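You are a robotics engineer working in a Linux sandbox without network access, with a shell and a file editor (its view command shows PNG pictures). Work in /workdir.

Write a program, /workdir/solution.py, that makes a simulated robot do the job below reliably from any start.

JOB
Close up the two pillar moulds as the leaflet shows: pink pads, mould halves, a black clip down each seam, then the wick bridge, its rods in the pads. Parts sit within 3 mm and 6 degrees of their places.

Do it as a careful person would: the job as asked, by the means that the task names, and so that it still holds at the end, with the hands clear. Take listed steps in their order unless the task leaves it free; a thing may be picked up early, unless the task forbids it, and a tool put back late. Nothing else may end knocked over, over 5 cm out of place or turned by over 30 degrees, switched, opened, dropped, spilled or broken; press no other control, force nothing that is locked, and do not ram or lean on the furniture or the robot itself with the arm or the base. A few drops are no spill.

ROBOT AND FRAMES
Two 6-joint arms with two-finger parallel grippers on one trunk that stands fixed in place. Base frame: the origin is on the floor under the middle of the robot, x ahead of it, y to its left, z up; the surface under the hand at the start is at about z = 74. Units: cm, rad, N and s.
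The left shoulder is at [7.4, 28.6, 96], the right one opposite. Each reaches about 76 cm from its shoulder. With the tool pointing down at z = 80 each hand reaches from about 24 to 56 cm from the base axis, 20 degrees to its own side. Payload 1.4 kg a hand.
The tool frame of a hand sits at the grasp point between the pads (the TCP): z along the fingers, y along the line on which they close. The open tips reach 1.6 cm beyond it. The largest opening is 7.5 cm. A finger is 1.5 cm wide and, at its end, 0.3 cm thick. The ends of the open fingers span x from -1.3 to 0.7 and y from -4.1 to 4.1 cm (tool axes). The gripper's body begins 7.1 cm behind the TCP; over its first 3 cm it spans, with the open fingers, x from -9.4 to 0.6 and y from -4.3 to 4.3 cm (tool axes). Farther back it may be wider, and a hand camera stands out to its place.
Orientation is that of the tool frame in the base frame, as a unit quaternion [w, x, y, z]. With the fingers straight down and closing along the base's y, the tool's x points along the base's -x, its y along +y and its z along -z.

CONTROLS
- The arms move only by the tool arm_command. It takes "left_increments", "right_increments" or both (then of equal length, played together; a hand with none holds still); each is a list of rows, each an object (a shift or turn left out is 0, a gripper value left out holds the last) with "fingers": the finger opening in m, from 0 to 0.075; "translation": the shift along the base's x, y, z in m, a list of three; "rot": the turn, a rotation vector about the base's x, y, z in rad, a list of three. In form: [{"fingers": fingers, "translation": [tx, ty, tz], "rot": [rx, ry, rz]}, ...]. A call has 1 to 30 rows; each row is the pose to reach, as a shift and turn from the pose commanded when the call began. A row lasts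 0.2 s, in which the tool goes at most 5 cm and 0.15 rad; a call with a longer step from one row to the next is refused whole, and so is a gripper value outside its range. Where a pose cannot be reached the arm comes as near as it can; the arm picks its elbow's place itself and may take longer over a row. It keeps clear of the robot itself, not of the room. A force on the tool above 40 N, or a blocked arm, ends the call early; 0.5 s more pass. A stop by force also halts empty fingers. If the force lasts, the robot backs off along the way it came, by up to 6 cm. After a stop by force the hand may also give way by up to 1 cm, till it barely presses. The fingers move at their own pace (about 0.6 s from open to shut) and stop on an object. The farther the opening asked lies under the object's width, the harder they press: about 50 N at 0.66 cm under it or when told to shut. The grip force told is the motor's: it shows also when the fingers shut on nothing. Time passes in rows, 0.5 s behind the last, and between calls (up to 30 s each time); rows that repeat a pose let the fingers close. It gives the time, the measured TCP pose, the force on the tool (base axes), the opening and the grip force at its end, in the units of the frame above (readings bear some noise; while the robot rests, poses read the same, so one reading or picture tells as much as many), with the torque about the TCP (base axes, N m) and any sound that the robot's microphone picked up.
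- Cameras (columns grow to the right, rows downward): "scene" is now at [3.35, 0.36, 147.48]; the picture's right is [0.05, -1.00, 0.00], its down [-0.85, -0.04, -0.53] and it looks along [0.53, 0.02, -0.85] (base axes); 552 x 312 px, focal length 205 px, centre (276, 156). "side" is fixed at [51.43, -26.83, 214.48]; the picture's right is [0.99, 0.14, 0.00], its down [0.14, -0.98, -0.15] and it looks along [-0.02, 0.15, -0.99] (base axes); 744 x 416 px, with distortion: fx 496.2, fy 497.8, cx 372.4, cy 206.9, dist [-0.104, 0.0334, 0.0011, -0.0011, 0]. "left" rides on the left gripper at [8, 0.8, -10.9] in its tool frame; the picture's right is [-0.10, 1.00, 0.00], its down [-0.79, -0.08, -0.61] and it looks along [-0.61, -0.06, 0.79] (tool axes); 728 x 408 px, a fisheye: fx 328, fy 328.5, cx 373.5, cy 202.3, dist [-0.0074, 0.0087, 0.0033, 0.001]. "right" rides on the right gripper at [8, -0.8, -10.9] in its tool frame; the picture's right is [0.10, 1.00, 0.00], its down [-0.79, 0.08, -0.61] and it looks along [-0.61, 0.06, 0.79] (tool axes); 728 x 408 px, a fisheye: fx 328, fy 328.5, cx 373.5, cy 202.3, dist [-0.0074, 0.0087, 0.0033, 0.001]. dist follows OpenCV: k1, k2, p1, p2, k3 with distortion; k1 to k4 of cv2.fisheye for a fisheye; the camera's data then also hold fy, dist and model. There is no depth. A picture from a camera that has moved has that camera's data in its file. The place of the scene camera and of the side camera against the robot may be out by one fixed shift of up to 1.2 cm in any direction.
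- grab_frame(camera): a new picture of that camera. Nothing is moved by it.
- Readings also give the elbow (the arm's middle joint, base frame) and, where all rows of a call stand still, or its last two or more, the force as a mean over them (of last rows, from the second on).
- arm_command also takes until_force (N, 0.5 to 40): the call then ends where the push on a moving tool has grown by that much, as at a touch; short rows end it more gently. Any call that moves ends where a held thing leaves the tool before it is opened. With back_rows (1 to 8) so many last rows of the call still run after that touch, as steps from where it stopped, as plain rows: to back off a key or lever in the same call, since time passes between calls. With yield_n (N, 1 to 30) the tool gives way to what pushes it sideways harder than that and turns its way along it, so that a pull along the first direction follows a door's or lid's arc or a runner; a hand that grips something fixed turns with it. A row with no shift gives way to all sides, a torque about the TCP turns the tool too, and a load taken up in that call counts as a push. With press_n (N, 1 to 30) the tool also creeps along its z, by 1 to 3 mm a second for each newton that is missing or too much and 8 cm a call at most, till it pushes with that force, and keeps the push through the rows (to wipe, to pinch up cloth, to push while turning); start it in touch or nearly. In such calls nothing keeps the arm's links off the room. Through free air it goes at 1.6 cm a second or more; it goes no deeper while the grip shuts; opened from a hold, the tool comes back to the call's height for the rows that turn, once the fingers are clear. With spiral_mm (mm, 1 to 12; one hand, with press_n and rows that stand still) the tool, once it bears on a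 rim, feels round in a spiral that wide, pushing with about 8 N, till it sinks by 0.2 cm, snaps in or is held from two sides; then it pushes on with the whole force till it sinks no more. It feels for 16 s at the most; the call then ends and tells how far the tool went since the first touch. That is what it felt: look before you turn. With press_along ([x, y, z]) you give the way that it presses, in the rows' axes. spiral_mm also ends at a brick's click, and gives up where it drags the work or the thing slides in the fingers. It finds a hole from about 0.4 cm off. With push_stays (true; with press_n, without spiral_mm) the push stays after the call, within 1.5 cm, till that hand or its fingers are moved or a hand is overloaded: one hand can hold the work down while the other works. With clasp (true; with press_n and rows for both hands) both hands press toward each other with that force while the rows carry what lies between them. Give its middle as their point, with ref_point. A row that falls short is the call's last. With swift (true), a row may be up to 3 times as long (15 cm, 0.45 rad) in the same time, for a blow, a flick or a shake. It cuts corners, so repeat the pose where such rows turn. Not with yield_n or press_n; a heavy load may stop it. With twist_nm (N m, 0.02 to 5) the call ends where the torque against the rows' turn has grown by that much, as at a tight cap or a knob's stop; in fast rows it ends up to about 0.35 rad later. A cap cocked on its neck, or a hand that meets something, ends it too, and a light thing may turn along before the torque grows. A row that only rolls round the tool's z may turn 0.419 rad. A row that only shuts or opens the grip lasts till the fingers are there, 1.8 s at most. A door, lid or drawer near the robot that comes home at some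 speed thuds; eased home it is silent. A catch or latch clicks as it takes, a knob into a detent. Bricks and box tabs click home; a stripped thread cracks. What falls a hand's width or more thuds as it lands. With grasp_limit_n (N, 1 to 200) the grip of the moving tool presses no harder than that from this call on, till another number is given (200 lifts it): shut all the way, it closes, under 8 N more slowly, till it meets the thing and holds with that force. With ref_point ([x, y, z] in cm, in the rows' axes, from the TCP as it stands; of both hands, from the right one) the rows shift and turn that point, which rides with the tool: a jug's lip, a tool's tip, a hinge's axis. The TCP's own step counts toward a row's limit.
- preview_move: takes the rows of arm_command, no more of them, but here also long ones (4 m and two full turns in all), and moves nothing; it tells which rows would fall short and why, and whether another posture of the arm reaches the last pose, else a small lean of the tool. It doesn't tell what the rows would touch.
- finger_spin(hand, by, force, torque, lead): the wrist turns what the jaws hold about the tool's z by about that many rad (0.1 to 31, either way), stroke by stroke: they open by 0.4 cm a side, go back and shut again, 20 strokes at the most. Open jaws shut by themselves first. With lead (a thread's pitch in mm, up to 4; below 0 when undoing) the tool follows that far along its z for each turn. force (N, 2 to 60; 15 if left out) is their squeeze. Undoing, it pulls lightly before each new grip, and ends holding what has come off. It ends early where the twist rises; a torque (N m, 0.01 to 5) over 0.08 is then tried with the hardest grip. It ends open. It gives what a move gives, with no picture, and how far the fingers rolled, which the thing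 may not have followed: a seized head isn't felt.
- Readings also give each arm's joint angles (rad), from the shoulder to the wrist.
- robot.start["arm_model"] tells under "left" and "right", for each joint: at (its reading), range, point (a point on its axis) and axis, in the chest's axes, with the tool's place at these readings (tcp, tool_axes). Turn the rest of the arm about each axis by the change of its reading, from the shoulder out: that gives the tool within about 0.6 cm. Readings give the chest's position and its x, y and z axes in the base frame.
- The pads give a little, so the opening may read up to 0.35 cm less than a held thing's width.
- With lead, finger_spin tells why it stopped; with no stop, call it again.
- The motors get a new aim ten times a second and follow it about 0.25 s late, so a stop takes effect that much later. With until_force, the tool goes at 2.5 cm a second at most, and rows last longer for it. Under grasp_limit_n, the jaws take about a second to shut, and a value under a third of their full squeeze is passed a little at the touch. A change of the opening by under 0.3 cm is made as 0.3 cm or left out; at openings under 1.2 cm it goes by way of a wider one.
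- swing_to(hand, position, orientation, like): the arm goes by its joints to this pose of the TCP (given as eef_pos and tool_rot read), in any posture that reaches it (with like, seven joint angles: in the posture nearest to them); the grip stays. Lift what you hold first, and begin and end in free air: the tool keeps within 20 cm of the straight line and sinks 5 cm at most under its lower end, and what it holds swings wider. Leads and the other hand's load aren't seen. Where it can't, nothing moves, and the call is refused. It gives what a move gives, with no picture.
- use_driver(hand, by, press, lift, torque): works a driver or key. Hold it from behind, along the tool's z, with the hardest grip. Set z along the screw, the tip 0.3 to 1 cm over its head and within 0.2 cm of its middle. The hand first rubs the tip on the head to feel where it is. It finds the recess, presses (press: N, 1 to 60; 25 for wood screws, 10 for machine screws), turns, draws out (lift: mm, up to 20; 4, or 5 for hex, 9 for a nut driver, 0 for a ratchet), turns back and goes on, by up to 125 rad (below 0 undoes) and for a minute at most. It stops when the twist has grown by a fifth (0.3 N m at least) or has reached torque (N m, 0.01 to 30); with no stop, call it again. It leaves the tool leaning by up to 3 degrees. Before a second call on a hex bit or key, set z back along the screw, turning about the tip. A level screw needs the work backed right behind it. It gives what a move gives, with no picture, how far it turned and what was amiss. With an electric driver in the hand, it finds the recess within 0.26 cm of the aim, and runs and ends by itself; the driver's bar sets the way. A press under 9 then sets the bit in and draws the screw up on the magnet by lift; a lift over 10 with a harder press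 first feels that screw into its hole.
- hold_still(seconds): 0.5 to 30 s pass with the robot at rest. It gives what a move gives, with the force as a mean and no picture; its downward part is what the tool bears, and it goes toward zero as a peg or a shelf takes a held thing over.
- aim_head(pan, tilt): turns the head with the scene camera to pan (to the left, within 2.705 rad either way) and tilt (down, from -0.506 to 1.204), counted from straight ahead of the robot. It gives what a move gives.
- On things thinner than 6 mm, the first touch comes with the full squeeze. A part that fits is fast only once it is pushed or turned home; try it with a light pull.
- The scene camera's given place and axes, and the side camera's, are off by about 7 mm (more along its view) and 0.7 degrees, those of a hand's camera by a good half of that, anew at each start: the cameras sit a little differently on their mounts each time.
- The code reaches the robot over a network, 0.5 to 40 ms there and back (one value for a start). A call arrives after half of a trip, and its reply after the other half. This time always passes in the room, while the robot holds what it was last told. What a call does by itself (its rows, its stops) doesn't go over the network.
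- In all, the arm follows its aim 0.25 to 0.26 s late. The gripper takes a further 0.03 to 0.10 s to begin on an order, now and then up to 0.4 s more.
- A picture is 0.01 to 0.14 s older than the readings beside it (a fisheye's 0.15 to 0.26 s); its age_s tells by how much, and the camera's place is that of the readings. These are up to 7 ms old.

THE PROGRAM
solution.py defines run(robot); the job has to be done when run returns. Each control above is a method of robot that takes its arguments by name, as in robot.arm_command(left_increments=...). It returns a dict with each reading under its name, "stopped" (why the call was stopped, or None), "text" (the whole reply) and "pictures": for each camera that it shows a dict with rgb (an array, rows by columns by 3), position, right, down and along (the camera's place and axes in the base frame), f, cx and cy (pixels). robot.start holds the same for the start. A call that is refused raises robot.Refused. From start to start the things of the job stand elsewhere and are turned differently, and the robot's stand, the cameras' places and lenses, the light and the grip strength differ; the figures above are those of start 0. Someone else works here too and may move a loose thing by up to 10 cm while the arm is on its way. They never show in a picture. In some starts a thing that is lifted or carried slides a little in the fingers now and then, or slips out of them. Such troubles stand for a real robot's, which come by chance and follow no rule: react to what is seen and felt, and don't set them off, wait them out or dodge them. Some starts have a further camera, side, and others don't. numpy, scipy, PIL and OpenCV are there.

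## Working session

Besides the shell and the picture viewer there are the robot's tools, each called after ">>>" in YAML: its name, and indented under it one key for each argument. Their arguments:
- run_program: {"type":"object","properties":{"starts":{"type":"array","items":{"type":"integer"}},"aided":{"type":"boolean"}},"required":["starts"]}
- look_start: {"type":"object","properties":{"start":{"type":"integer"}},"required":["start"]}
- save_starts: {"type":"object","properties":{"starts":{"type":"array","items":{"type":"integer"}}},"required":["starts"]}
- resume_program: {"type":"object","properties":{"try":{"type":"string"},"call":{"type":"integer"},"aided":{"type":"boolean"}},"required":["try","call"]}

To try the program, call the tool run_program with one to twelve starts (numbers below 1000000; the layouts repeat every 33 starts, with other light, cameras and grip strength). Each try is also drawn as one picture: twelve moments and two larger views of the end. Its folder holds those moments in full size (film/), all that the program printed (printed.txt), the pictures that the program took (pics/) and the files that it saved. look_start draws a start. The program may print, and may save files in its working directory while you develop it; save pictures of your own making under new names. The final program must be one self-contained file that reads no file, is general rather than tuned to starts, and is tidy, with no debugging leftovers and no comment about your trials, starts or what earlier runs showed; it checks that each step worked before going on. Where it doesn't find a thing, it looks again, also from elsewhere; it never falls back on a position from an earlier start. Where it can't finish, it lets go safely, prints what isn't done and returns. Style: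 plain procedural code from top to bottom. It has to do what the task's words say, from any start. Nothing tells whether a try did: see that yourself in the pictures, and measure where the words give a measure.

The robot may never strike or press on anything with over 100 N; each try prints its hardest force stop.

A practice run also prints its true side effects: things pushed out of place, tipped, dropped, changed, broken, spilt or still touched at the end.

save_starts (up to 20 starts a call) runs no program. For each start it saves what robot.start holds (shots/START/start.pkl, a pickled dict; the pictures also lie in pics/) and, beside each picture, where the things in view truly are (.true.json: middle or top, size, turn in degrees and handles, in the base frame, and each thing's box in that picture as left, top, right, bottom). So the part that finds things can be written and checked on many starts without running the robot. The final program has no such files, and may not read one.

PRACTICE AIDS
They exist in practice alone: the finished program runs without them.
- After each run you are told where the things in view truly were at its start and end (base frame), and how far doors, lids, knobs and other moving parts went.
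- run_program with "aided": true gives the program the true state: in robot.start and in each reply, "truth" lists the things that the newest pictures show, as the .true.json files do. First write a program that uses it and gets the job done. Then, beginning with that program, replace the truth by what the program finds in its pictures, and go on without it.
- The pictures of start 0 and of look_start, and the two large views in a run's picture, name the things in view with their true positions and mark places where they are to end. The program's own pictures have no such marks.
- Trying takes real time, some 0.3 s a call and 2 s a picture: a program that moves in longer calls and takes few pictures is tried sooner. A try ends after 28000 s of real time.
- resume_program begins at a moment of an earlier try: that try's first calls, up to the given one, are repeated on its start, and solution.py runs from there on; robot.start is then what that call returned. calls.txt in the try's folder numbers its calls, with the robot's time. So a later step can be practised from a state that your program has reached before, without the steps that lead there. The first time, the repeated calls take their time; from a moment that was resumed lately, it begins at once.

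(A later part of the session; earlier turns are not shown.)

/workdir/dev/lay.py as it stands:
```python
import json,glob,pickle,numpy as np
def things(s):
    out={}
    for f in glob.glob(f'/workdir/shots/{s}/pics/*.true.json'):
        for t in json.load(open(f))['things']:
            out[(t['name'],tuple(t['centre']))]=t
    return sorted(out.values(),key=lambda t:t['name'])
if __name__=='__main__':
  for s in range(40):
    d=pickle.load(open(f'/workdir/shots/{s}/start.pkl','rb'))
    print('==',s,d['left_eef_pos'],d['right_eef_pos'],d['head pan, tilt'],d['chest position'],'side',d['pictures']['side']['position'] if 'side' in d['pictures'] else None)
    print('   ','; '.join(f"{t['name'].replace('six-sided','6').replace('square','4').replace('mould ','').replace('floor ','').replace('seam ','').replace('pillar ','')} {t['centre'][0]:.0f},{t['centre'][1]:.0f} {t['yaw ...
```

View /workdir/v/a.png

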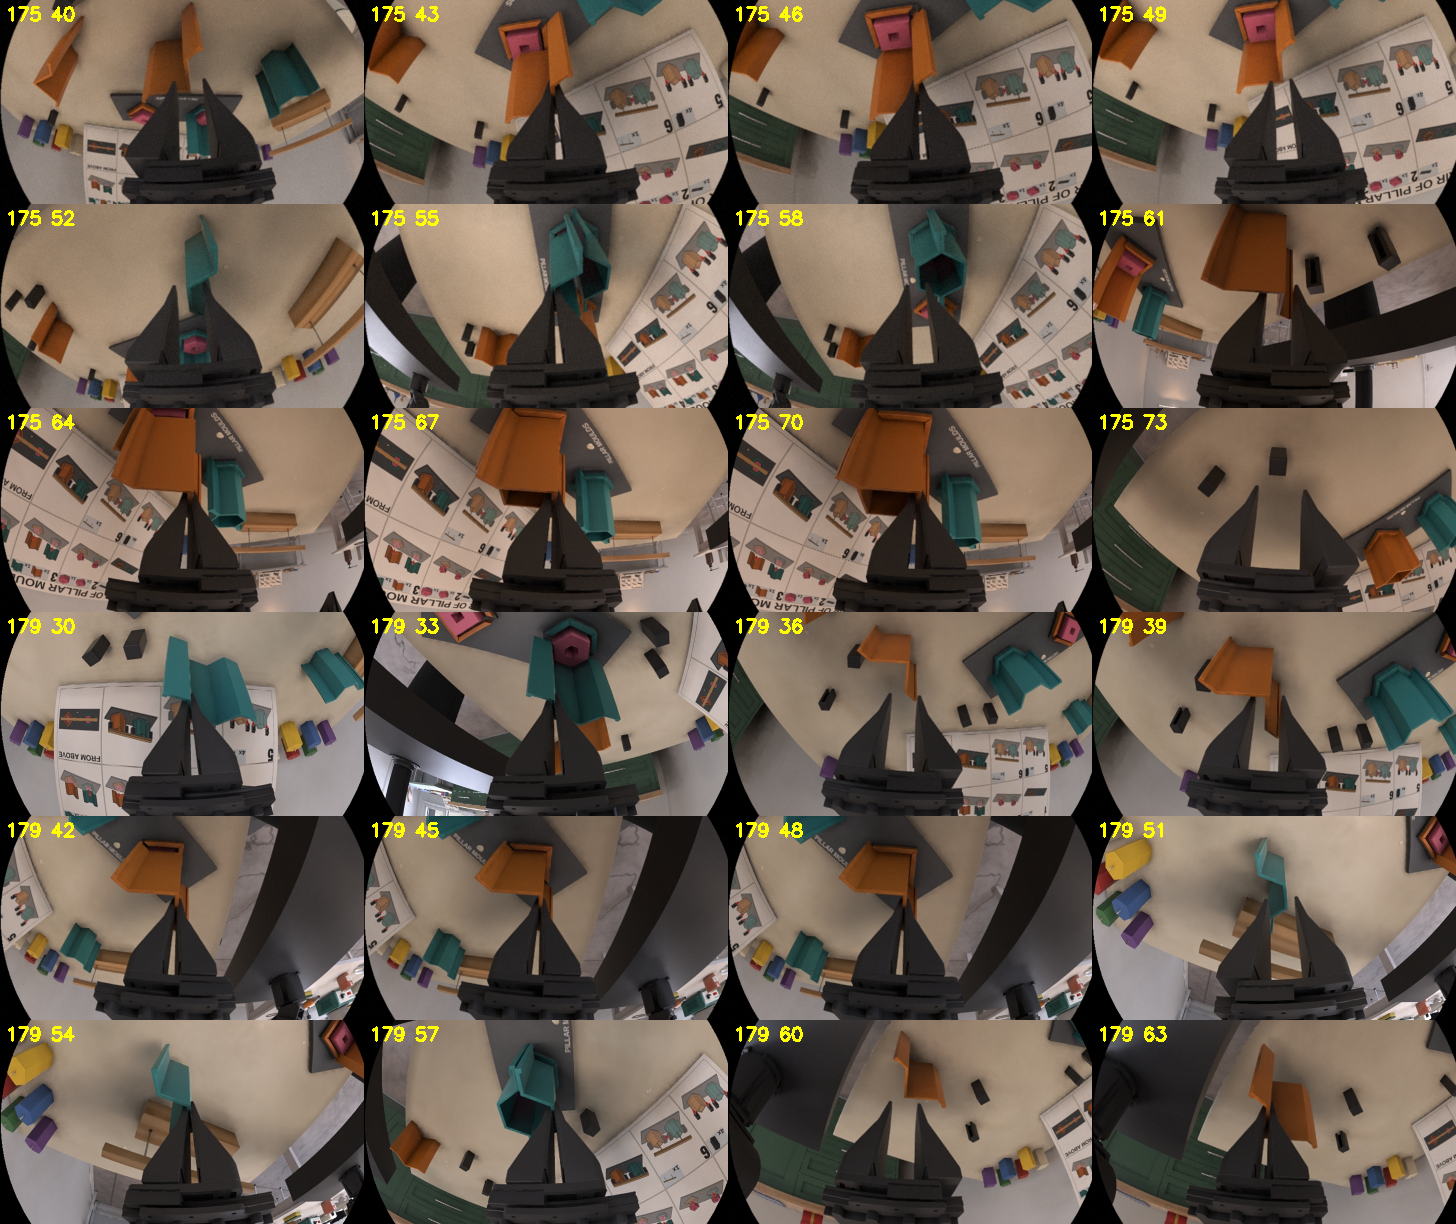

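>>> run_program:
  starts: [183,184,185,186,187,188,189,190]

```text
start 183: the program ran to its end; ended at 650 s after 419 calls; force stops 0; side effects: none; picture: runs/034_start183/film.png
truly, at the start (base frame, cm): pillar mould base middle [48.4, 7.5, 75.2], turned -92.0 degrees; six-sided floor pad middle [35.1, 8.6, 75.2], turned -116.0 degrees; six-sided mould half middle [53.8, -14.4, 78.5], turned -65.0 degrees; six-sided mould half middle [55.1, 45.6, 78.5], turned -166.0 degrees; square floor pad middle [61.1, 9.2, 75.2], turned 44.0 degrees; square mould half middle [37.1, -13.9, 78.5], turned 147.0 degrees; square mould half middle [58.0, -27.7, 78.5], turned 98.0 degrees; seam clip middle [40.0, -22.7, 76.2], turned -9.0 degrees; seam clip middle [49.7, -23.8, 76.2], turned 167.0 degrees; seam clip middle [48.9, -38.1, 76.2], turned 156.0 degrees; seam clip middle [51.5, -43.9, 76.2], turned 82.0 degrees; wick bridge middle [47.7, 32.6, 79.7], turned 9.0 degrees; rod block middle [47.7, 32.5, 76.0], turned 9.0 degrees
truly, at the end (base frame, cm): pillar mould base middle [48.4, 7.5, 75.2], turned -92.0 degrees; six-sided floor pad middle [48.6, 14.2, 76.2], turned 88.0 degrees; six-sided mould half middle [49.9, 14.2, 80.1], turned -92.0 degrees; six-sided mould half middle [47.4, 14.2, 80.1], turned 88.0 degrees; square floor pad middle [48.2, 0.6, 76.2], turned 88.0 degrees; square mould half middle [49.9, 0.6, 80.1], turned -91.0 degrees; square mould half middle [46.6, 0.6, 80.1], turned 89.0 degrees; seam clip middle [48.5, 9.3, 82.8], turned -91.0 degrees; seam clip middle [48.4, 5.4, 82.8], turned 88.0 degrees; seam clip middle [48.8, 18.9, 82.8], turned 88.0 degrees; seam clip middle [48.2, -4.2, 82.8], turned -91.0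 degrees; wick bridge middle [48.4, 7.3, 81.2], turned -92.0 degrees; rod block middle [47.6, 32.5, 76.0], turned 9.0 degrees
Both moulds are closed up.

start 184: the program ran to its end; ended at 610 s after 396 calls; force stops 0; side effects: none; picture: runs/034_start184/film.png
truly, at the start (base frame, cm): pillar mould base middle [52.0, 5.1, 75.2], turned -98.0 degrees; six-sided floor pad middle [38.0, 20.4, 75.2], turned -10.0 degrees; six-sided mould half middle [42.8, 32.4, 78.5], turned 87.0 degrees; six-sided mould half middle [52.9, 27.0, 78.5], turned 142.0 degrees; square floor pad middle [34.4, 3.9, 75.2], turned -121.0 degrees; square mould half middle [52.9, -37.7, 78.5], turned 123.0 degrees; square mould half middle [45.1, -14.2, 78.5], turned -173.0 degrees; seam clip middle [53.0, -20.3, 76.2], turned 127.0 degrees; seam clip middle [43.3, -24.8, 76.2], turned 140.0 degrees; seam clip middle [38.2, -24.2, 76.2], turned -18.0 degrees; seam clip middle [64.3, -19.6, 76.2], turned -159.0 degrees; wick bridge middle [54.3, 44.5, 79.7], turned 2.0 degrees; rod block middle [54.3, 44.4, 76.0], turned 2.0 degrees
truly, at the end (base frame, cm): pillar mould base middle [52.0, 5.1, 75.2], turned -98.0 degrees; six-sided mould half middle [51.7, 12.0, 80.1], turned 81.0 degrees; six-sided mould half middle [54.2, 11.6, 80.1], turned -99.0 degrees; square floor pad middle [51.0, -1.6, 76.2], turned -98.0 degrees; square mould half middle [49.4, -1.4, 80.1], turned 82.0 degrees; square mould half middle [52.6, -1.9, 80.1], turned -98.0 degrees; seam clip middle [52.2, 7.0, 82.8], turned -99.0 degrees; seam clip middle [53.8, 16.5, 82.8], turned 81.0 degrees; seam clip middle [50.3, -6.4, 82.8], turned -99.0 degrees; seam clip middle [51.7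, 3.0, 82.8], turned 81.0 degrees; wick bridge middle [52.1, 5.1, 81.2], turned -99.0 degrees; rod block middle [54.3, 44.4, 76.0], turned 2.0 degrees
Both moulds are closed up.

start 185: the program ran to its end; ended at 563 s after 351 calls; force stops 0; side effects: none; picture: runs/034_start185/film.png
truly, at the start (base frame, cm): pillar mould base middle [40.8, -9.3, 75.2], turned -93.0 degrees; six-sided floor pad middle [26.1, -19.9, 75.2], turned -136.0 degrees; six-sided mould half middle [53.5, -2.3, 78.5], turned -120.0 degrees; six-sided mould half middle [52.1, 15.1, 78.5], turned 6.0 degrees; square floor pad middle [55.0, -46.9, 75.2], turned 118.0 degrees; square mould half middle [32.8, -34.3, 78.5], turned -115.0 degrees; square mould half middle [51.1, -20.4, 78.5], turned 93.0 degrees; seam clip middle [24.8, -43.6, 76.2], turned -33.0 degrees; seam clip middle [26.4, -32.2, 76.2], turned -23.0 degrees; seam clip middle [41.2, -33.8, 76.2], turned -163.0 degrees; seam clip middle [22.9, -48.9, 76.2], turned 61.0 degrees; wick bridge middle [46.4, 27.5, 79.7], turned 12.0 degrees; rod block middle [46.4, 27.4, 76.0], turned 12.0 degrees; leaflet middle [73.9, -8.8, 87.3], turned -90.0 degrees
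truly, at the end (base frame, cm): pillar mould base middle [40.8, -9.3, 75.2], turned -93.0 degrees; six-sided floor pad middle [41.1, -2.5, 76.2], turned -153.0 degrees; six-sided mould half middle [42.3, -2.6, 80.1], turned -93.0 degrees; six-sided mould half middle [39.8, -2.5, 80.1], turned 87.0 degrees; square floor pad middle [40.4, -16.1, 76.2], turned 87.0 degrees; square mould half middle [38.8, -16.0, 80.1], turned 87.0 degrees; square mould half middle [42.1, -16.2, 80.1], turned -92.0 degrees; seam clip middle [41.4, 2.2, 82.8], turned 86.0 degrees; seam clip middle [40.7, -11.3, 82.8], turned 88.0 degrees; seam clip middle [40.8, -7.4, 82.8], turned -93.0 degrees; seam clip middle [40.2, -20.9, 82.8], turned -92.0 degrees; wick bridge middle [40.8, -9.3, 81.2], turned -93.0 degrees; rod block middle [46.4, 27.4, 76.0], turned 12.0 degrees
front six-sided half: stopped in row 8 (left hand): the held thing left the tool; the commanded pose is now the measured one
front six-sided half: the part slipped out of the fingers
Both moulds are closed up.

start 186: the program ran to its end; ended at 568 s after 385 calls; force stops 0; side effects: none; picture: runs/034_start186/film.png
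truly, at the start (base frame, cm): pillar mould base middle [45.6, 5.4, 75.2], turned -78.0 degrees; six-sided floor pad middle [47.3, 28.2, 75.2], turned 82.0 degrees; six-sided mould half middle [34.6, 28.8, 78.5], turned -162.0 degrees; six-sided mould half middle [64.7, -1.3, 78.5], turned 60.0 degrees; square floor pad middle [39.0, -15.0, 75.2], turned 104.0 degrees; square mould half middle [52.3, -18.2, 78.5], turned -169.0 degrees; square mould half middle [42.0, -35.1, 78.5], turned 78.0 degrees; seam clip middle [60.0, -10.3, 76.2], turned -166.0 degrees; seam clip middle [58.9, -29.0, 76.2], turned 116.0 degrees; seam clip middle [35.7, -21.8, 76.2], turned -109.0 degrees; seam clip middle [54.5, -24.3, 76.2], turned -43.0 degrees; wick bridge middle [51.8, 40.0, 79.7], turned 4.0 degrees
truly, at the end (base frame, cm): pillar mould base middle [45.6, 5.4, 75.2], turned -78.0 degrees; six-sided floor pad middle [44.1, 12.0, 76.2], turned -18.0 degrees; six-sided mould half middle [45.4, 12.3, 80.1], turned -78.0 degrees; six-sided mould half middle [42.9, 11.8, 80.1], turned 102.0 degrees; square floor pad middle [47.0, -1.3, 76.2], turned -168.0 degrees; square mould half middle [48.6, -0.9, 80.1], turned -78.0 degrees; square mould half middle [45.4, -1.6, 80.1], turned 102.0 degrees; seam clip middle [43.2, 16.7, 82.8], turned 102.0 degrees; seam clip middle [48.1, -5.9, 82.8], turned -78.0 degrees; seam clip middle [45.2, 7.3, 82.8], turned -78.0 degrees; seam clip middle [46.0, 3.4, 82.8], turned 103.0 degrees; wick bridge middle [45.5, 5.3, 81.2], turned -78.0 degrees; rod block middle [51.8, 39.9, 76.0], turned 4.0 degrees
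Both moulds are closed up.

start 187: the program ran to its end; ended at 505 s after 338 calls; force stops 0; side effects: none; picture: runs/034_start187/film.png
truly, at the start (base frame, cm): pillar mould base middle [31.6, 5.9, 75.2], turned 96.0 degrees; six-sided floor pad middle [24.9, 31.2, 75.2], turned 26.0 degrees; six-sided mould half middle [39.4, 31.3, 78.5], turned -28.0 degrees; six-sided mould half middle [52.3, 4.9, 78.5], turned 101.0 degrees; square floor pad middle [44.9, 1.7, 75.2], turned -94.0 degrees; square mould half middle [55.6, -18.7, 78.5], turned 142.0 degrees; square mould half middle [30.7, -20.3, 78.5], turned 32.0 degrees; seam clip middle [45.3, -12.3, 76.2], turned 94.0 degrees; seam clip middle [20.6, -12.0, 76.2], turned -15.0 degrees; seam clip middle [44.7, -29.7, 76.2], turned 74.0 degrees; seam clip middle [53.6, -39.6, 76.2], turned 51.0 degrees; wick bridge middle [34.1, 43.6, 79.7], turned 23.0 degrees; rod block middle [34.2, 43.5, 76.0], turned 23.0 degrees
truly, at the end (base frame, cm): pillar mould base middle [31.6, 5.9, 75.2], turned 96.0 degrees; six-sided floor pad middle [32.3, -0.9, 76.2], turned 36.0 degrees; six-sided mould half middle [33.6, -0.8, 80.1], turned -84.0 degrees; six-sided mould half middle [31.1, -1.1, 80.1], turned 96.0 degrees; square floor pad middle [30.8, 12.5, 76.2], turned 96.0 degrees; square mould half middle [32.4, 12.7, 80.1], turned -84.0 degrees; square mould half middle [29.2, 12.4, 80.1], turned 96.0 degrees; seam clip middle [31.4, 7.7, 82.8], turned -84.0 degrees; seam clip middle [31.9, 3.8, 82.8], turned 96.0 degrees; seam clip middle [32.9, -5.7, 82.8], turned -84.0 degrees; seam clip middle [30.4, 17.3, 82.8], turned 96.0 degrees; wick bridge middle [31.6, 5.7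, 81.2], turned -84.0 degrees; rod block middle [34.2, 43.5, 76.0], turned 23.0 degrees
Both moulds are closed up.

start 188: the program ran to its end; ended at 613 s after 389 calls; force stops 0; side effects: none; picture: runs/034_start188/film.png
truly, at the start (base frame, cm): pillar mould base middle [41.7, 3.6, 75.2], turned -93.0 degrees; six-sided floor pad middle [29.5, 0.1, 75.2], turned 154.0 degrees; six-sided mould half middle [54.5, -6.3, 78.5], turned -94.0 degrees; six-sided mould half middle [54.7, 11.0, 78.5], turned 32.0 degrees; square floor pad middle [40.4, -15.4, 75.2], turned 93.0 degrees; square mould half middle [32.1, -27.7, 78.5], turned 109.0 degrees; square mould half middle [52.0, -15.5, 78.5], turned 17.0 degrees; seam clip middle [34.7, -19.2, 76.2], turned -69.0 degrees; seam clip middle [30.7, -13.8, 76.2], turned -128.0 degrees; seam clip middle [60.4, -4.3, 76.2], turned -179.0 degrees; seam clip middle [53.9, -32.9, 76.2], turned 123.0 degrees; wick bridge middle [38.0, 40.9, 79.7], turned -25.0 degrees; rod block middle [37.9, 40.8, 76.0], turned -25.0 degrees
truly, at the end (base frame, cm): pillar mould base middle [41.7, 3.6, 75.2], turned -93.0 degrees; six-sided floor pad middle [42.0, 10.4, 76.2], turned 28.0 degrees; six-sided mould half middle [43.2, 10.3, 80.1], turned -92.0 degrees; six-sided mould half middle [40.8, 10.4, 80.1], turned 88.0 degrees; square floor pad middle [41.4, -3.2, 76.2], turned -3.0 degrees; square mould half middle [39.8, -3.1, 80.1], turned 88.0 degrees; square mould half middle [43.0, -3.3, 80.1], turned -92.0 degrees; seam clip middle [42.3, 15.1, 82.8], turned 88.0 degrees; seam clip middle [41.6, 1.6, 82.8], turned 88.0 degrees; seam clip middle [41.9, 5.5, 82.8], turned -92.0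 degrees; seam clip middle [41.3, -8.0, 82.8], turned -92.0 degrees; wick bridge middle [41.7, 3.5, 81.2], turned -92.0 degrees; rod block middle [37.9, 40.8, 76.0], turned -25.0 degrees
Both moulds are closed up.

start 189: the program ran to its end; ended at 675 s after 432 calls; force stops 0; side effects: none; picture: runs/034_start189/film.png
truly, at the start (base frame, cm): pillar mould base middle [39.0, 9.3, 75.2], turned -37.0 degrees; six-sided floor pad middle [60.4, 1.6, 75.2], turned 121.0 degrees; six-sided mould half middle [62.7, 26.7, 78.5], turned 86.0 degrees; six-sided mould half middle [33.4, 25.2, 78.5], turned -5.0 degrees; square floor pad middle [43.5, -45.0, 75.2], turned -143.0 degrees; square mould half middle [46.0, -20.0, 78.5], turned -2.0 degrees; square mould half middle [46.5, -29.5, 78.5], turned -40.0 degrees; seam clip middle [51.6, -6.9, 76.2], turned -17.0 degrees; seam clip middle [32.1, -11.7, 76.2], turned -70.0 degrees; seam clip middle [42.7, -15.6, 76.2], turned 89.0 degrees; seam clip middle [53.5, -17.9, 76.2], turned 111.0 degrees; wick bridge middle [36.5, 41.9, 79.7], turned 12.0 degrees; rod block middle [36.5, 41.8, 76.0], turned 12.0 degrees
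truly, at the end (base frame, cm): pillar mould base middle [39.0, 9.3, 75.2], turned -37.0 degrees; six-sided floor pad middle [33.6, 13.3, 76.2], turned 144.0 degrees; six-sided mould half middle [32.8, 12.3, 80.1], turned 144.0 degrees; six-sided mould half middle [34.3, 14.3, 80.1], turned -36.0 degrees; square floor pad middle [44.5, 5.2, 76.2], turned -37.0 degrees; square mould half middle [45.5, 6.5, 80.1], turned -37.0 degrees; square mould half middle [43.5, 3.9, 80.1], turned 143.0 degrees; seam clip middle [37.5, 10.4, 82.8], turned -36.0 degrees; seam clip middle [40.6, 8.1, 82.8], turned 144.0 degrees; seam clip middle [29.7, 16.1, 82.8], turned 144.0 degrees; seam clip middle [48.4, 2.3, 82.8], turned -36.0 degrees; wick bridge middle [39.1, 9.2, 81.2], turned -36.0 degrees; rod block middle [36.5, 41.8, 76.0], turned 12.0 degrees
square pad: stopped in row 7 (right hand): the held thing left the tool; the commanded pose is now the measured one
square pad: the part slipped out of the fingers
Both moulds are closed up.

start 190: the program ran to its end; ended at 626 s after 329 calls; force stops 0; side effects: none; picture: runs/034_start190/film.png
truly, at the start (base frame, cm): pillar mould base middle [57.1, 16.6, 75.2], turned -93.0 degrees; six-sided floor pad middle [43.3, 42.3, 75.2], turned 48.0 degrees; six-sided mould half middle [42.3, 21.7, 78.5], turned 179.0 degrees; six-sided mould half middle [52.1, 38.9, 78.5], turned 103.0 degrees; square floor pad middle [56.4, -25.2, 75.2], turned 20.0 degrees; square mould half middle [54.1, -14.8, 78.5], turned -79.0 degrees; square mould half middle [62.4, -6.4, 78.5], turned 92.0 degrees; seam clip middle [44.2, -18.4, 76.2], turned 155.0 degrees; seam clip middle [48.1, -4.3, 76.2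], turned -53.0 degrees; seam clip middle [67.8, -1.7, 76.2], turned 124.0 degrees; seam clip middle [46.5, 2.1, 76.2], turned 97.0 degrees; wick bridge middle [54.5, 54.0, 79.7], turned 11.0 degrees; rod block middle [54.5, 53.9, 76.0], turned 11.0 degrees
truly, at the end (base frame, cm): pillar mould base middle [57.1, 16.6, 75.2], turned -93.0 degrees; six-sided floor pad middle [43.3, 42.3, 75.2], turned 48.0 degrees; six-sided mould half middle [42.3, 21.7, 78.5], turned 179.0 degrees; six-sided mould half middle [35.3, 63.8, 78.5], turned -1.0 degrees; square floor pad middle [56.4, -25.2, 75.2], turned 20.0 degrees; square mould half middle [54.1, -14.8, 78.5], turned -79.0 degrees; square mould half middle [62.4, -6.4, 78.5], turned 92.0 degrees; seam clip middle [44.2, -18.4, 76.2], turned 155.0 degrees; seam clip middle [48.1, -4.3, 76.2], turned -53.0 degrees; seam clip middle [67.8, -1.7, 76.2], turned 124.0 degrees; seam clip middle [46.5, 2.1, 76.2], turned 97.0 degrees; wick bridge middle [54.5, 54.0, 79.7], turned 11.0 degrees; rod block middle [54.5, 53.9, 76.0], turned 11.0 degrees
six-sided pad: something has been moved
six-sided pad: something has been moved
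six-sided pad: no base is to be seen
six-sided pad: something has been moved
six-sided pad: something has been moved
six-sided pad: something has been moved
six-sided pad: something has been moved
six-sided pad: something has been moved
six-sided pad: something has been moved
six-sided pad: something has been moved
six-sided pad: something has been moved
six-sided pad: something has been moved
six-sided pad: something has been moved
six-sided pad: something has been moved
six-sided pad: something has been moved
six-sided pad: something has been moved
six-sided pad: something has been moved
six-sided pad: something has been moved
six-sided pad: something has been moved
six-sided pad: something has been moved
six-sided pad: something has been moved
six-sided pad: something has been moved
six-sided pad: something has been moved
six-sided pad: something has been moved
six-sided pad: something has been moved
six-sided pad: something has been moved
six-sided pad: something has been moved
Not done: six-sided pad, square pad, rear six-sided half, rear square half, front six-sided half, front square half, six-sided mould's inner clip, square mould's inner clip, six-sided mould's outer clip, square mould's outer clip, wick bridge
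```

```bash
cd /workdir/dev; cat h.py; head -50 ../runs/034_start190/calls.txt | cut -c1-150; ls ../runs/034_start190/pics/*.png | head -40 | xargs -n1 basename | tr '\n' ' '; python - <<'E'
import glob,cv2,numpy as np,os
f=sorted((x for x in glob.glob(f'/workdir/runs/034_start190/pics/*.png')),key=lambda f:int(os.path.basename(f).split('_')[0]))
im=[]
for x in f[:18]:
    a=cv2.resize(cv2.imread(x),(485,272),interpolation=cv2.INTER_AREA); cv2.putText(a,os.path.basename(x),(5,20),0,0.6,(0,255,255),2); im.append(a)
cv2.imwrite('/workdir/v/a.png',np.vstack([np.hstack(im[k:k+3]) for k in range(0,18,3)]))
E
```

```text
# dev harness: loads the program's source and gives truth + drawing helpers
import glob,pickle,json,sys,time,traceback
sys.path.insert(0,'/workdir/dev')
QUIET=[False]
def TRACE(*a):
    if not QUIET[0]: print(*a)
def SNAP(*a,**k): pass
for f in sorted(glob.glob('/workdir/dev/'+__import__('os').environ.get('SRC','src')+'/*.py')): exec(compile(open(f).read(),f,'exec'))
import lay
from mont import mont
np.set_printoptions(suppress=True,linewidth=200,precision=2)
NAMES={'pillar mould base':'base','six-sided floor pad':'pad6','square floor pad':'pad4','six-sided mould half':'half6','square mould half':'half4','seam clip':'clip','wick bridge':'bridge','rod block':'block'}
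def truth_poses(ts):
    out=[]
    for t in ts:
        k=NAMES.get(t['name'])
        if k:
            T=pose(t['centre'],Z*t['yaw']*DEG)@pose(-SHAPES[k]['middle'])
            if t['tilt']<3: T[2,3]=t['foot_top_z'][0]
            out.append((k,T))
    return out
@functools.lru_cache(None)
def layout(s):
    ts=lay.things(s%33)
    out=truth_poses(ts)
    if not any(k=='block' for k,_ in out): out.append(('block',on_support('block',[T for k,T in out if k=='bridge'][0])))
    return out
PERIOD={'pad6':60,'pad4':90,'unread clip':90,'block':180,'loaded block':180,'bridge':180}
def yaw_of(T): return np.degrees(np.arctan2(T[1,0],T[0,0]))
def error_to(body,tr):
    k={'unread clip':'clip','loaded block':'block'}.get(body['kind'],body['kind']); P=place(body)
    T=min((T for kk,T in tr if kk==k),key=lambda T:np.linalg.norm(T[:3,3]-P[:3,3])); p=PERIOD.get(body['kind'],360)
    return P[:3,3]-T[:3,3],(yaw_of(P)-yaw_of(T)+p/2)%p-p/2
def draw(view,scale=2,gamma=0.7,text=None):
    im=(255*(view['picture']['rgb'][:,:,::-1]/255.)**gamma).astype(np.uint8)
    im=cv2.resize(im,None,fx=scale,fy=scale,interpolation=cv2.INTER_CUBIC)
    m=visible_marks(view,[b for b in solids()])
    if len(m['owner']):
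        px=project(view,mark_points(m)); off,found=find_edges(view,m,px,2.5)
        for p,o,f,ol in zip(px,off,found,m['outline']):
            c=((0,255,0) if ol else (255,255,0)) if f and abs(o)<1 else (0,255,255) if f else (0,0,255) if ol else (255,0,255)
            cv2.circle(im,tuple(np.round(((p+.5)*scale-.5)*16).astype(int)),12,c,-1,cv2.LINE_AA,4)
    if view['picture'].get('model')=='fisheye': im=im[::-1,::-1].copy()
    if text: cv2.putText(im,text,(4,16),0,0.55,(0,255,255),1,cv2.LINE_AA)
    return im
def classmap(view):
    cols=np.array([(180,180,0),(0,128,255),(180,80,255),(60,160,200),(255,255,255)],float)
    im=np.clip(np.stack(view['colours'],-1)@cols,0,255).astype(np.uint8)
    return im[::-1,::-1].copy() if view['picture'].get('model')=='fisheye' else im
def calls(run):
    f=open(sorted(glob.glob(f'/workdir/runs/{run}/calls.pkl')+glob.glob(f'/workdir/runs/{run}_*/calls.pkl'))[0],'rb'); out=[]
    while True:
        try: out.append(pickle.load(f))
        except Exception: return out
def runname(r): return r.replace(':','_start')
def pics(run): return [c for c in calls(runname(run)) if c['state']]
def restore(c):
    WORLD.clear(); WORLD.update(pickle.loads(c['state']))
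    WORLD.setdefault('refuted',[]); WORLD.setdefault('dead ends',0); WORLD.setdefault('out of bounds',np.zeros((0,3))); WORLD.setdefault('tried poses',[]); WORLD.setdefault('block',[b for b in WORLD['bodies'] if b['kind']=='block'][0])
    for b in WORLD['bodies']:
        for k,v in {'fell':False,'offered':False,'begun':False,'detour':False,'set aside':False,'seat':None,'bad grips':[],'strikes':0,'hints':[],'slot':np.zeros(6)}.items(): b.setdefault(k,v)
        if 'rest' in b: b.setdefault('first rest',b['rest'])
        if 'slot' in b and len(b['slot'])==4: b['slot']=np.zeros(6) if b['kind']!='clip' else np.array([0,-1,-1,-1,-1,0.])
    upgrade()
def upgrade():
    for cam,e in WORLD['eyes'].items():
        if 'offsets' not in e:
            e['offsets']=add_body('error',np.eye(4),HAND_ERRORS[1])
            e['joints']=solve_arm(cam,e['reading'])[0] if cam in SIDE else e['joints']
            e['effects']=joint_effects(cam,e['joints']) if cam in SIDE else np.zeros((6,6))
def replay(c):
    restore(c); cam=c['kw']['camera']
    return take_in(cam,c['reply']['pictures'][cam])
1 2.6 s arm_command
2 5.2 s arm_command
3 6.3 s aim_head
4 6.3 s grab_frame
5 11.6 s aim_head
6 11.7 s grab_frame
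7 14.0 s aim_head
8 14.1 s grab_frame
9 18.0 s arm_command
10 18.0 s grab_frame
11 20.4 s arm_command
12 21.6 s arm_command
13 23.5 s arm_command
14 26.5 s arm_command
15 27.8 s aim_head
16 27.8 s grab_frame
17 29.8 s aim_head
18 29.9 s grab_frame
19 32.1 s aim_head
20 32.2 s grab_frame
21 36.2 s arm_command
22 36.3 s grab_frame
23 37.8 s arm_command
24 38.9 s arm_command
25 40.9 s arm_command
26 43.8 s arm_command
27 45.2 s aim_head
28 45.2 s grab_frame
29 47.3 s aim_head
30 47.3 s grab_frame
31 49.4 s aim_head
32 49.5 s grab_frame
33 53.6 s arm_command
34 53.7 s grab_frame
35 57.8 s arm_command
36 62.5 s arm_command
37 62.5 s grab_frame
38 67.6 s arm_command
39 71.2 s arm_command
40 71.2 s grab_frame
41 75.1 s arm_command
42 78.4 s arm_command
43 78.5 s grab_frame
44 83.6 s arm_command
45 84.3 s arm_command
46 84.4 s grab_frame
47 89.4 s arm_command
48 89.4 s grab_frame
49 93.7 s arm_command
50 98.7 s arm_command
000_left.png 000_right.png 000_scene.png 000_side.png 005_scene.png 008_scene.png 010_scene.png 012_left.png 020_scene.png 022_scene.png 024_scene.png 026_left.png 034_scene.png 036_scene.png 038_scene.png 040_left.png 044_right.png 048_left.png 052_right.png 056_right.png 059_right.png 064_left.png 070_right.png 074_left.png 076_left.png 080_left.png 082_left.png 085_left.png 088_right.png 091_right.png 093_right.png 097_left.png 099_left.png 102_left.png 104_left.png 106_left.png 110_left.png 113_right.png 116_right.png 118_right.png 
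```

View /workdir/v/a.png

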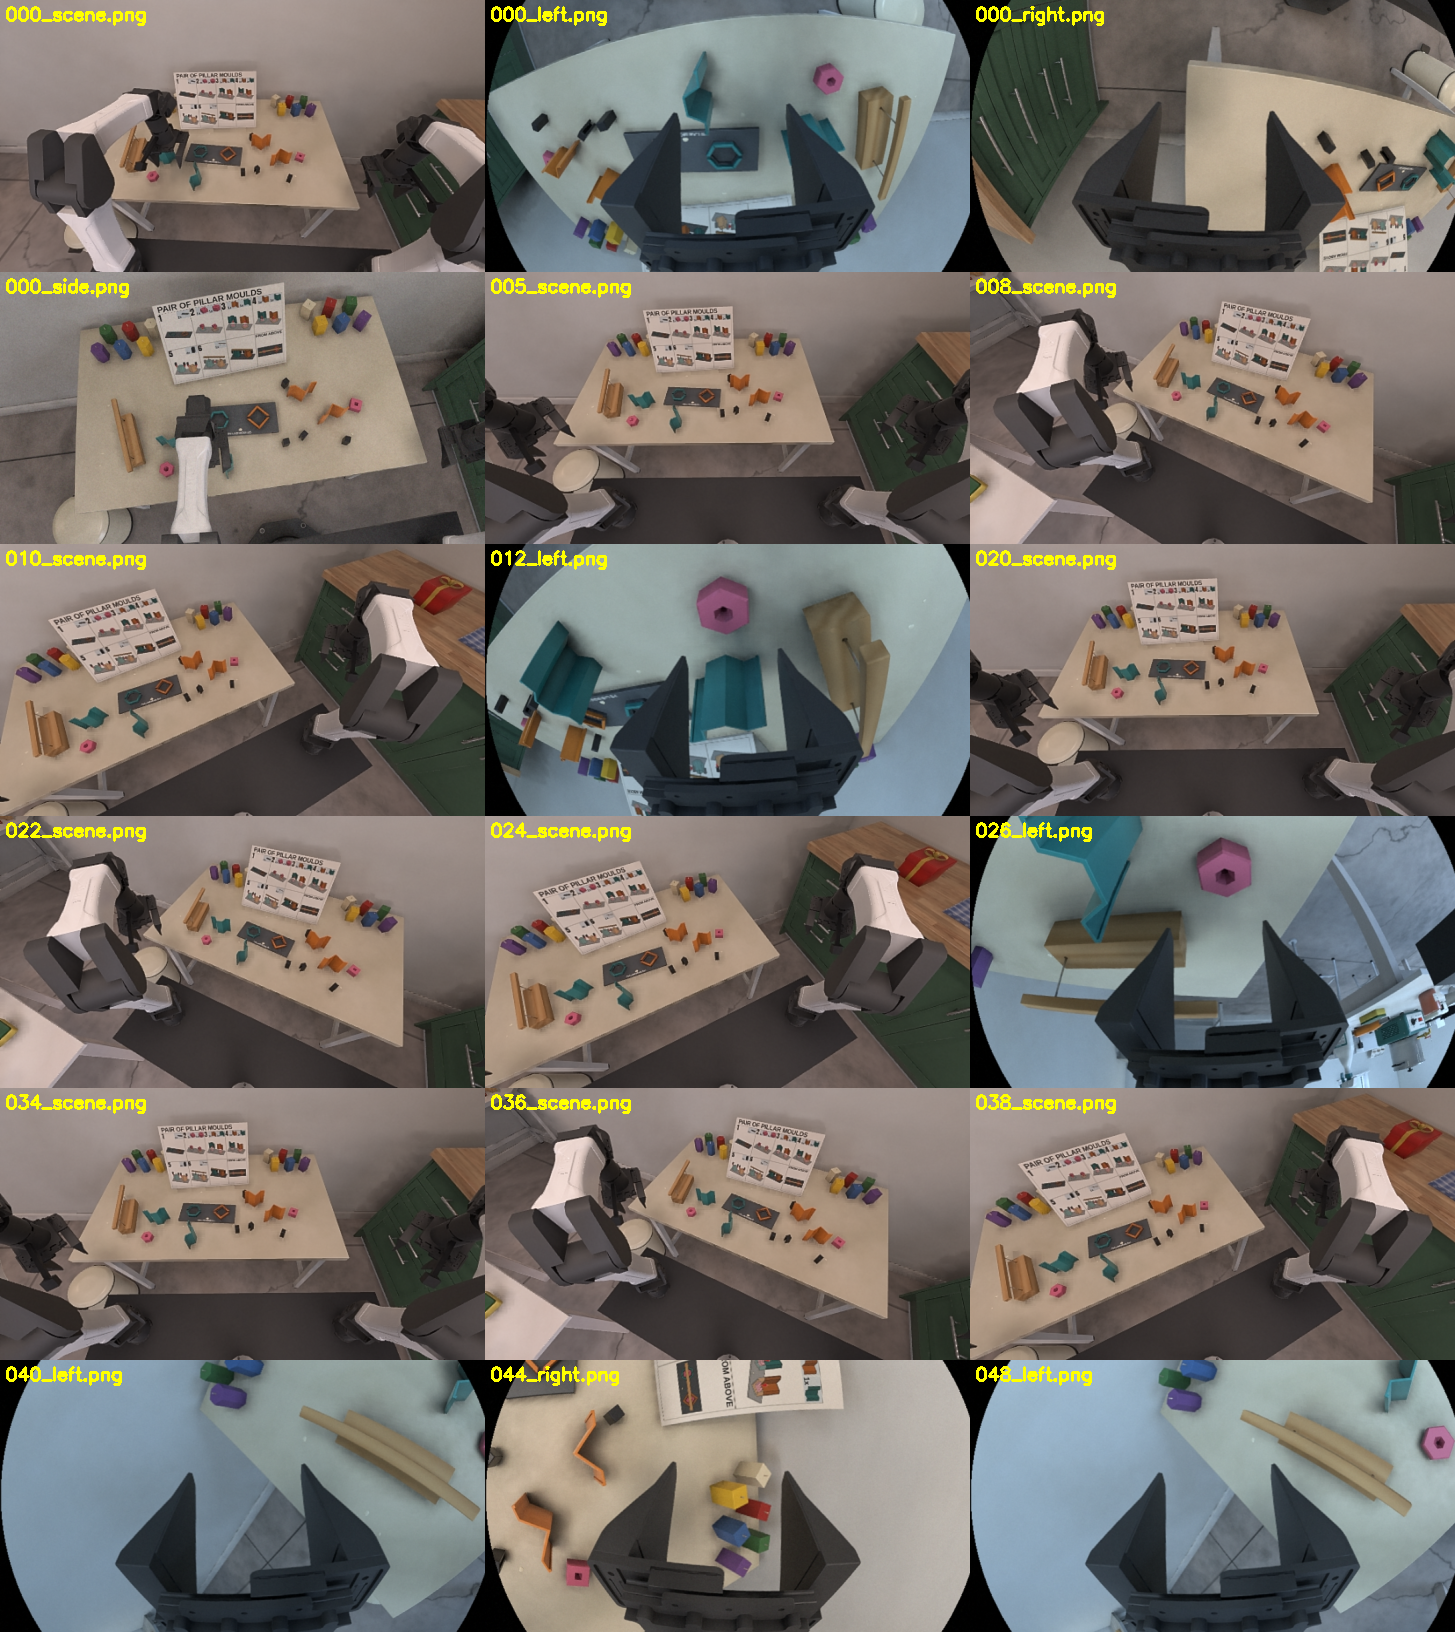

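>>> save_starts:
  starts: [190]

```text
shots/190: start.pkl, pics/000_scene.true.json, pics/000_right.true.json, pics/000_left.true.json, pics/000_side.true.json
```

```bash
cd /workdir/dev; sed -n 1,45p src/4_vision.py; grep -n '"white"' src/*.py; cat t_white3.py; grep -n "def set_up" -A32 src/*.py | cut -d- -f3- ; grep -n "def survey" -A25 src/*.py | cut -d- -f3-; grep -n "def on_level" -A10 src/*.py | cut -d- -f3-; ls ../shots | wc -l
```

```text
# ---------------------------------------------------------------- pictures

def soft(value, width):
    """A smooth step from 0 to 1 where the value passes 0."""
    return np.clip(0.5 + value * np.float32(0.2 / width), 0, 1)


def balance_white(view, logs):
    """Take the table top as the camera's white card: of all that is pale in the work area, it is the most yellow."""
    grid = np.stack(np.meshgrid(*(np.arange(0, count, 4) for count in view["size"])), -1)
    some = logs[::4, ::4][(abs(on_level(view, grid, TABLE)[..., :2] - [47.5, 0]) < [27.5, 60]).all(-1)]
    some = some[(abs(some[:, 0] - some[:, 1] - 0.09) < 0.15) & (abs(some[:, 1] - some[:, 2] - 0.135) < 0.13)]
    if len(some) > 400:
        some = some[some[:, 1] > np.percentile(some[:, 1], 90) - 0.35]
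        some = some[some[:, 1] - some[:, 2] > np.percentile(some[:, 1] - some[:, 2], 80) - 0.06]
        view["eye"]["white"] = np.median(some, 0)


def make_view(picture, eye):
    """A picture with, for each pixel, how well it fits each colour."""
    rgb = np.asarray(picture["rgb"], np.float32)
    view = {"picture": picture, "eye": eye, "size": np.array(rgb.shape[1::-1])}
    logs = np.log(cv2.GaussianBlur(rgb, (0, 0), 0.7) + 4)
    balance_white(view, logs)
    red, green, blue = cv2.split(logs - eye["white"])
    a, b, light = red - green, green - blue, np.maximum(np.maximum(red, green), blue)
    thin_and_grey = cv2.morphologyEx(cv2.GaussianBlur(-a - b, (0, 0), 0.7), cv2.MORPH_TOPHAT, np.ones((11, 11)))
    colours = [soft(-a - 0.2, 0.03) * soft(0.24 - abs(b + 0.13), 0.03),
               soft(a - 0.27, 0.03) * soft(b - 0.1, 0.05) * soft(b - a + 0.25, 0.03),
               soft(a - b - 0.45, 0.08) * soft(a + 0.8 * b, 0.03) * soft(-b - 0.1 * a, 0.02),
               soft(a + b - 0.24, 0.04) * soft(0.28 - a, 0.02) * soft(0.15 - abs(b - a - 0.09), 0.02),
               soft(-light - 0.38, 0.05) * soft(a + 0.2, 0.03) * soft(0.17 - a, 0.04)
               * np.maximum(soft(-light - 0.8, 0.08), soft(-a - b - 0.08, 0.03)),
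               soft(cv2.dilate(thin_and_grey, np.ones((3, 3))) - 0.035, 0.008)]
    linear = cv2.GaussianBlur((rgb / np.exp(eye["white"])) ** 2, (0, 0), 0.5)
    bare = np.uint8((abs(a) < 0.06) & (abs(b) < 0.045) & (light > -0.5))
    darker_than_around = cv2.morphologyEx(light, cv2.MORPH_BLACKHAT, np.ones((51, 51))) > 0.3
    shade = (abs(a + b - 0.05) < 0.15) & (abs(a - b) < 0.2) & (light < -0.3) & ~darker_than_around
    return {**view, "colours": colours, "linear": linear, "bare": bare, "shade": shade}


def camera_of(view):
    return place(view["eye"]) @ view["eye"]["mount"]


src/4_vision.py:16:        view["eye"]["white"] = np.median(some, 0)
src/4_vision.py:25:    red, green, blue = cv2.split(logs - eye["white"])
src/4_vision.py:35:    linear = cv2.GaussianBlur((rgb / np.exp(eye["white"])) ** 2, (0, 0), 0.5)
import pickle,numpy as np,collections
D=pickle.load(open('/tmp/w0.pkl','rb'))+pickle.load(open('/tmp/w1.pkl','rb'))
def pick(some):
    if len(some)<=100: return None
    some=some[some[:,1]>np.percentile(some[:,1],90)-0.35]
    some=some[some[:,1]-some[:,2]>np.percentile(some[:,1]-some[:,2],80)-0.06]
    return np.median(some,0)
def old(L,G,w): return pick(L[(abs(L[:,0]-L[:,1]-0.1)<0.09)&(abs(L[:,1]-L[:,2]-0.16)<0.08)])
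def wide(L,G,w):
    m=(G[:,0]>20)&(G[:,0]<75)&(abs(G[:,1])<60)
    return pick(L[m&(abs(L[:,0]-L[:,1]-0.09)<0.15)&(abs(L[:,1]-L[:,2]-0.135)<0.13)])
def nogeo(L,G,w): return pick(L[(abs(L[:,0]-L[:,1]-0.09)<0.15)&(abs(L[:,1]-L[:,2]-0.135)<0.13)])
M={'old':old,'wide':wide,'nogeo':nogeo}
R={k:[] for k in M}
for k,f in M.items():
    st={}
    for s,cam,fn,L,G in D:
        w=st.get((s,cam),np.log([165,150,130.])); n=f(L.astype(np.float32),G,w); w=w if n is None else n; st[s,cam]=w; R[k].append([w[0]-w[1],w[1]-w[2],w[1],n is None])
R={k:np.array(v) for k,v in R.items()}
keys=[(d[0],d[1]) for d in D]; idx=collections.defaultdict(list)
for i,k in enumerate(keys): idx[k].append(i)
ref=np.array([np.median(R['wide'][idx[k]],0) for k in keys])
np.set_printoptions(precision=3,suppress=True,linewidth=200)
for k in M:
    e=R[k]-ref; bad=np.flatnonzero(abs(e[:,:2]).max(1)>0.035); d=R[k]-R['old']
    print(k,'none',R[k][:,3].sum(),'bad',len(bad),'of',len(e),'vs old: mean',d[:,:3].mean(0),'p99',np.percentile(abs(d[:,:3]),[90,99],axis=0).ravel(),collections.Counter(keys[i] for i in bad).most_common(8))
d=R['wide']-R['old']
for i in [i for i in np.argsort(-abs(d[:,:3]*[1,1,.25]).max(1)) if keys[i]!=(157,'left')][:24]: print(D[i][2][14:],R['old'][i],R['wide'][i],ref[i,:3])
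src/9_job.py:7:def set_up(robot):
    WORLD.clear()
    WORLD.update({"robot": robot, "bodies": [], "cov": np.zeros((0, 0)), "eyes": {}, "arms": {},
                  "missing": 0, "dead ends": 0, "refuted": [], "tried poses": [], "clutter": np.zeros((0, 3))})
    for camera in ("scene", *SIDE):
        steady, offsets, unsteady = HAND_ERRORS if camera in SIDE else HEAD_ERRORS
        WORLD["eyes"][camera] = add_body(
            "eye", np.eye(4), unsteady, unsteady=unsteady, joints=np.inf, effects=0.0, mount=np.eye(4),
            steady=add_body("error", np.eye(4), steady), offsets=add_body("error", np.eye(4), offsets),
            white=np.log(np.float32([165, 150, 130])))
    for hand in SIDE:
        eye = WORLD["eyes"][hand]
        WORLD["arms"][hand] = {"eye": eye, "fingers": add_body("fingers", np.eye(4), spread(0.35, 0.35, 0.3, 0.3), eye)}
    note(robot.start)
    for hand, arm in WORLD["arms"].items():
        arm["command"] = arm["eye"]["reading"]
        arm["eye"]["mount"] = inverse(arm["command"]) @ given_pose(robot.start["pictures"][hand])
    WORLD["stand"] = add_body("robot stand", np.eye(4), spread(0.1, 0.1, 0.1, 0.1))
    kinds = ["base", "block"] + [kind.replace("clip", "unread clip") for kind, _ in SEATS.values()]
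    WORLD["base"], WORLD["block"], *_, bridge = [add_body(kind, np.eye(4), np.eye(6), state="lost") for kind in kinds]
    store(bridge)


def depth_in(region):
    return cv2.distanceTransform(np.uint8(region), cv2.DIST_L2, 5)


def chart_table(view):
    """From the head's picture, note where the table is bare, and where other things may stand on it."""
    bare = table_region(view, expected_colours(view) < UNMODELLED)
    table = cv2.morphologyEx(np.uint8(bare), cv2.MORPH_CLOSE, np.ones((13, 13))) > 0
    free = (depth_in(bare) > 6) & (depth_in(depth_in(table) < 12) < 5.5)
    WORLD["free table"] = GROUND[3::3, ::3][free[3::3, ::3]]
src/9_job.py:58:def survey():
    """Look over the whole table with the head, the arms being out of the way."""
    for hand in SIDE:
        park(hand)
    for pan in (0.0, 0.45, -0.45):
        note(WORLD["robot"].aim_head(pan=pan, tilt=1.0))
        view = look("scene")
        if pan == 0:
            chart_table(view)
            for thing in things("lost"):
                thing["hints"] = stray_spots(view, thing, middle_of(thing), 100)[:3]
        if all(thing["fell"] for thing in things("lost")):
            break


def use(hand):
    """Clear the table for this hand."""
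    for other in SIDE:
        if other != hand and not (held_by(other) and held_by(other)["offered"]):
            park(other)


def peer_at(point, facing=Z):
    """Take a view with a hand's camera close to a point, if possible from the side that faces this way."""
    turns = [pose(point, Z * heading * DEG) @ pose(turn=-Y * tilt * DEG) @ DOWN @ pose(turn=Z * roll * DEG)
             for heading in range(-90, 91, 30) for tilt in (0, 25, 50, 70) for roll in range(-120, 121, 30)]
src/4_vision.py:74:def on_level(view, pixels, level):
    """Where the rays through these pixels meet a level; far away if they never do."""
    camera = camera_of(view)
    rays = rays_of(view, pixels) @ camera[:3, :3].T
    return camera[:3, 3] + rays * (level - camera[2, 3]) / np.minimum(rays[..., 2:], -1e-3)


def in_picture(view, pixels, border=4):
    inside = ((pixels > border) & (pixels < view["size"] - 1 - border)).all(-1)
    if view["picture"].get("model") == "fisheye":
        inside &= np.linalg.norm(pixels - view["size"] / 2, axis=-1) < 0.47 * view["size"][0]
57
```

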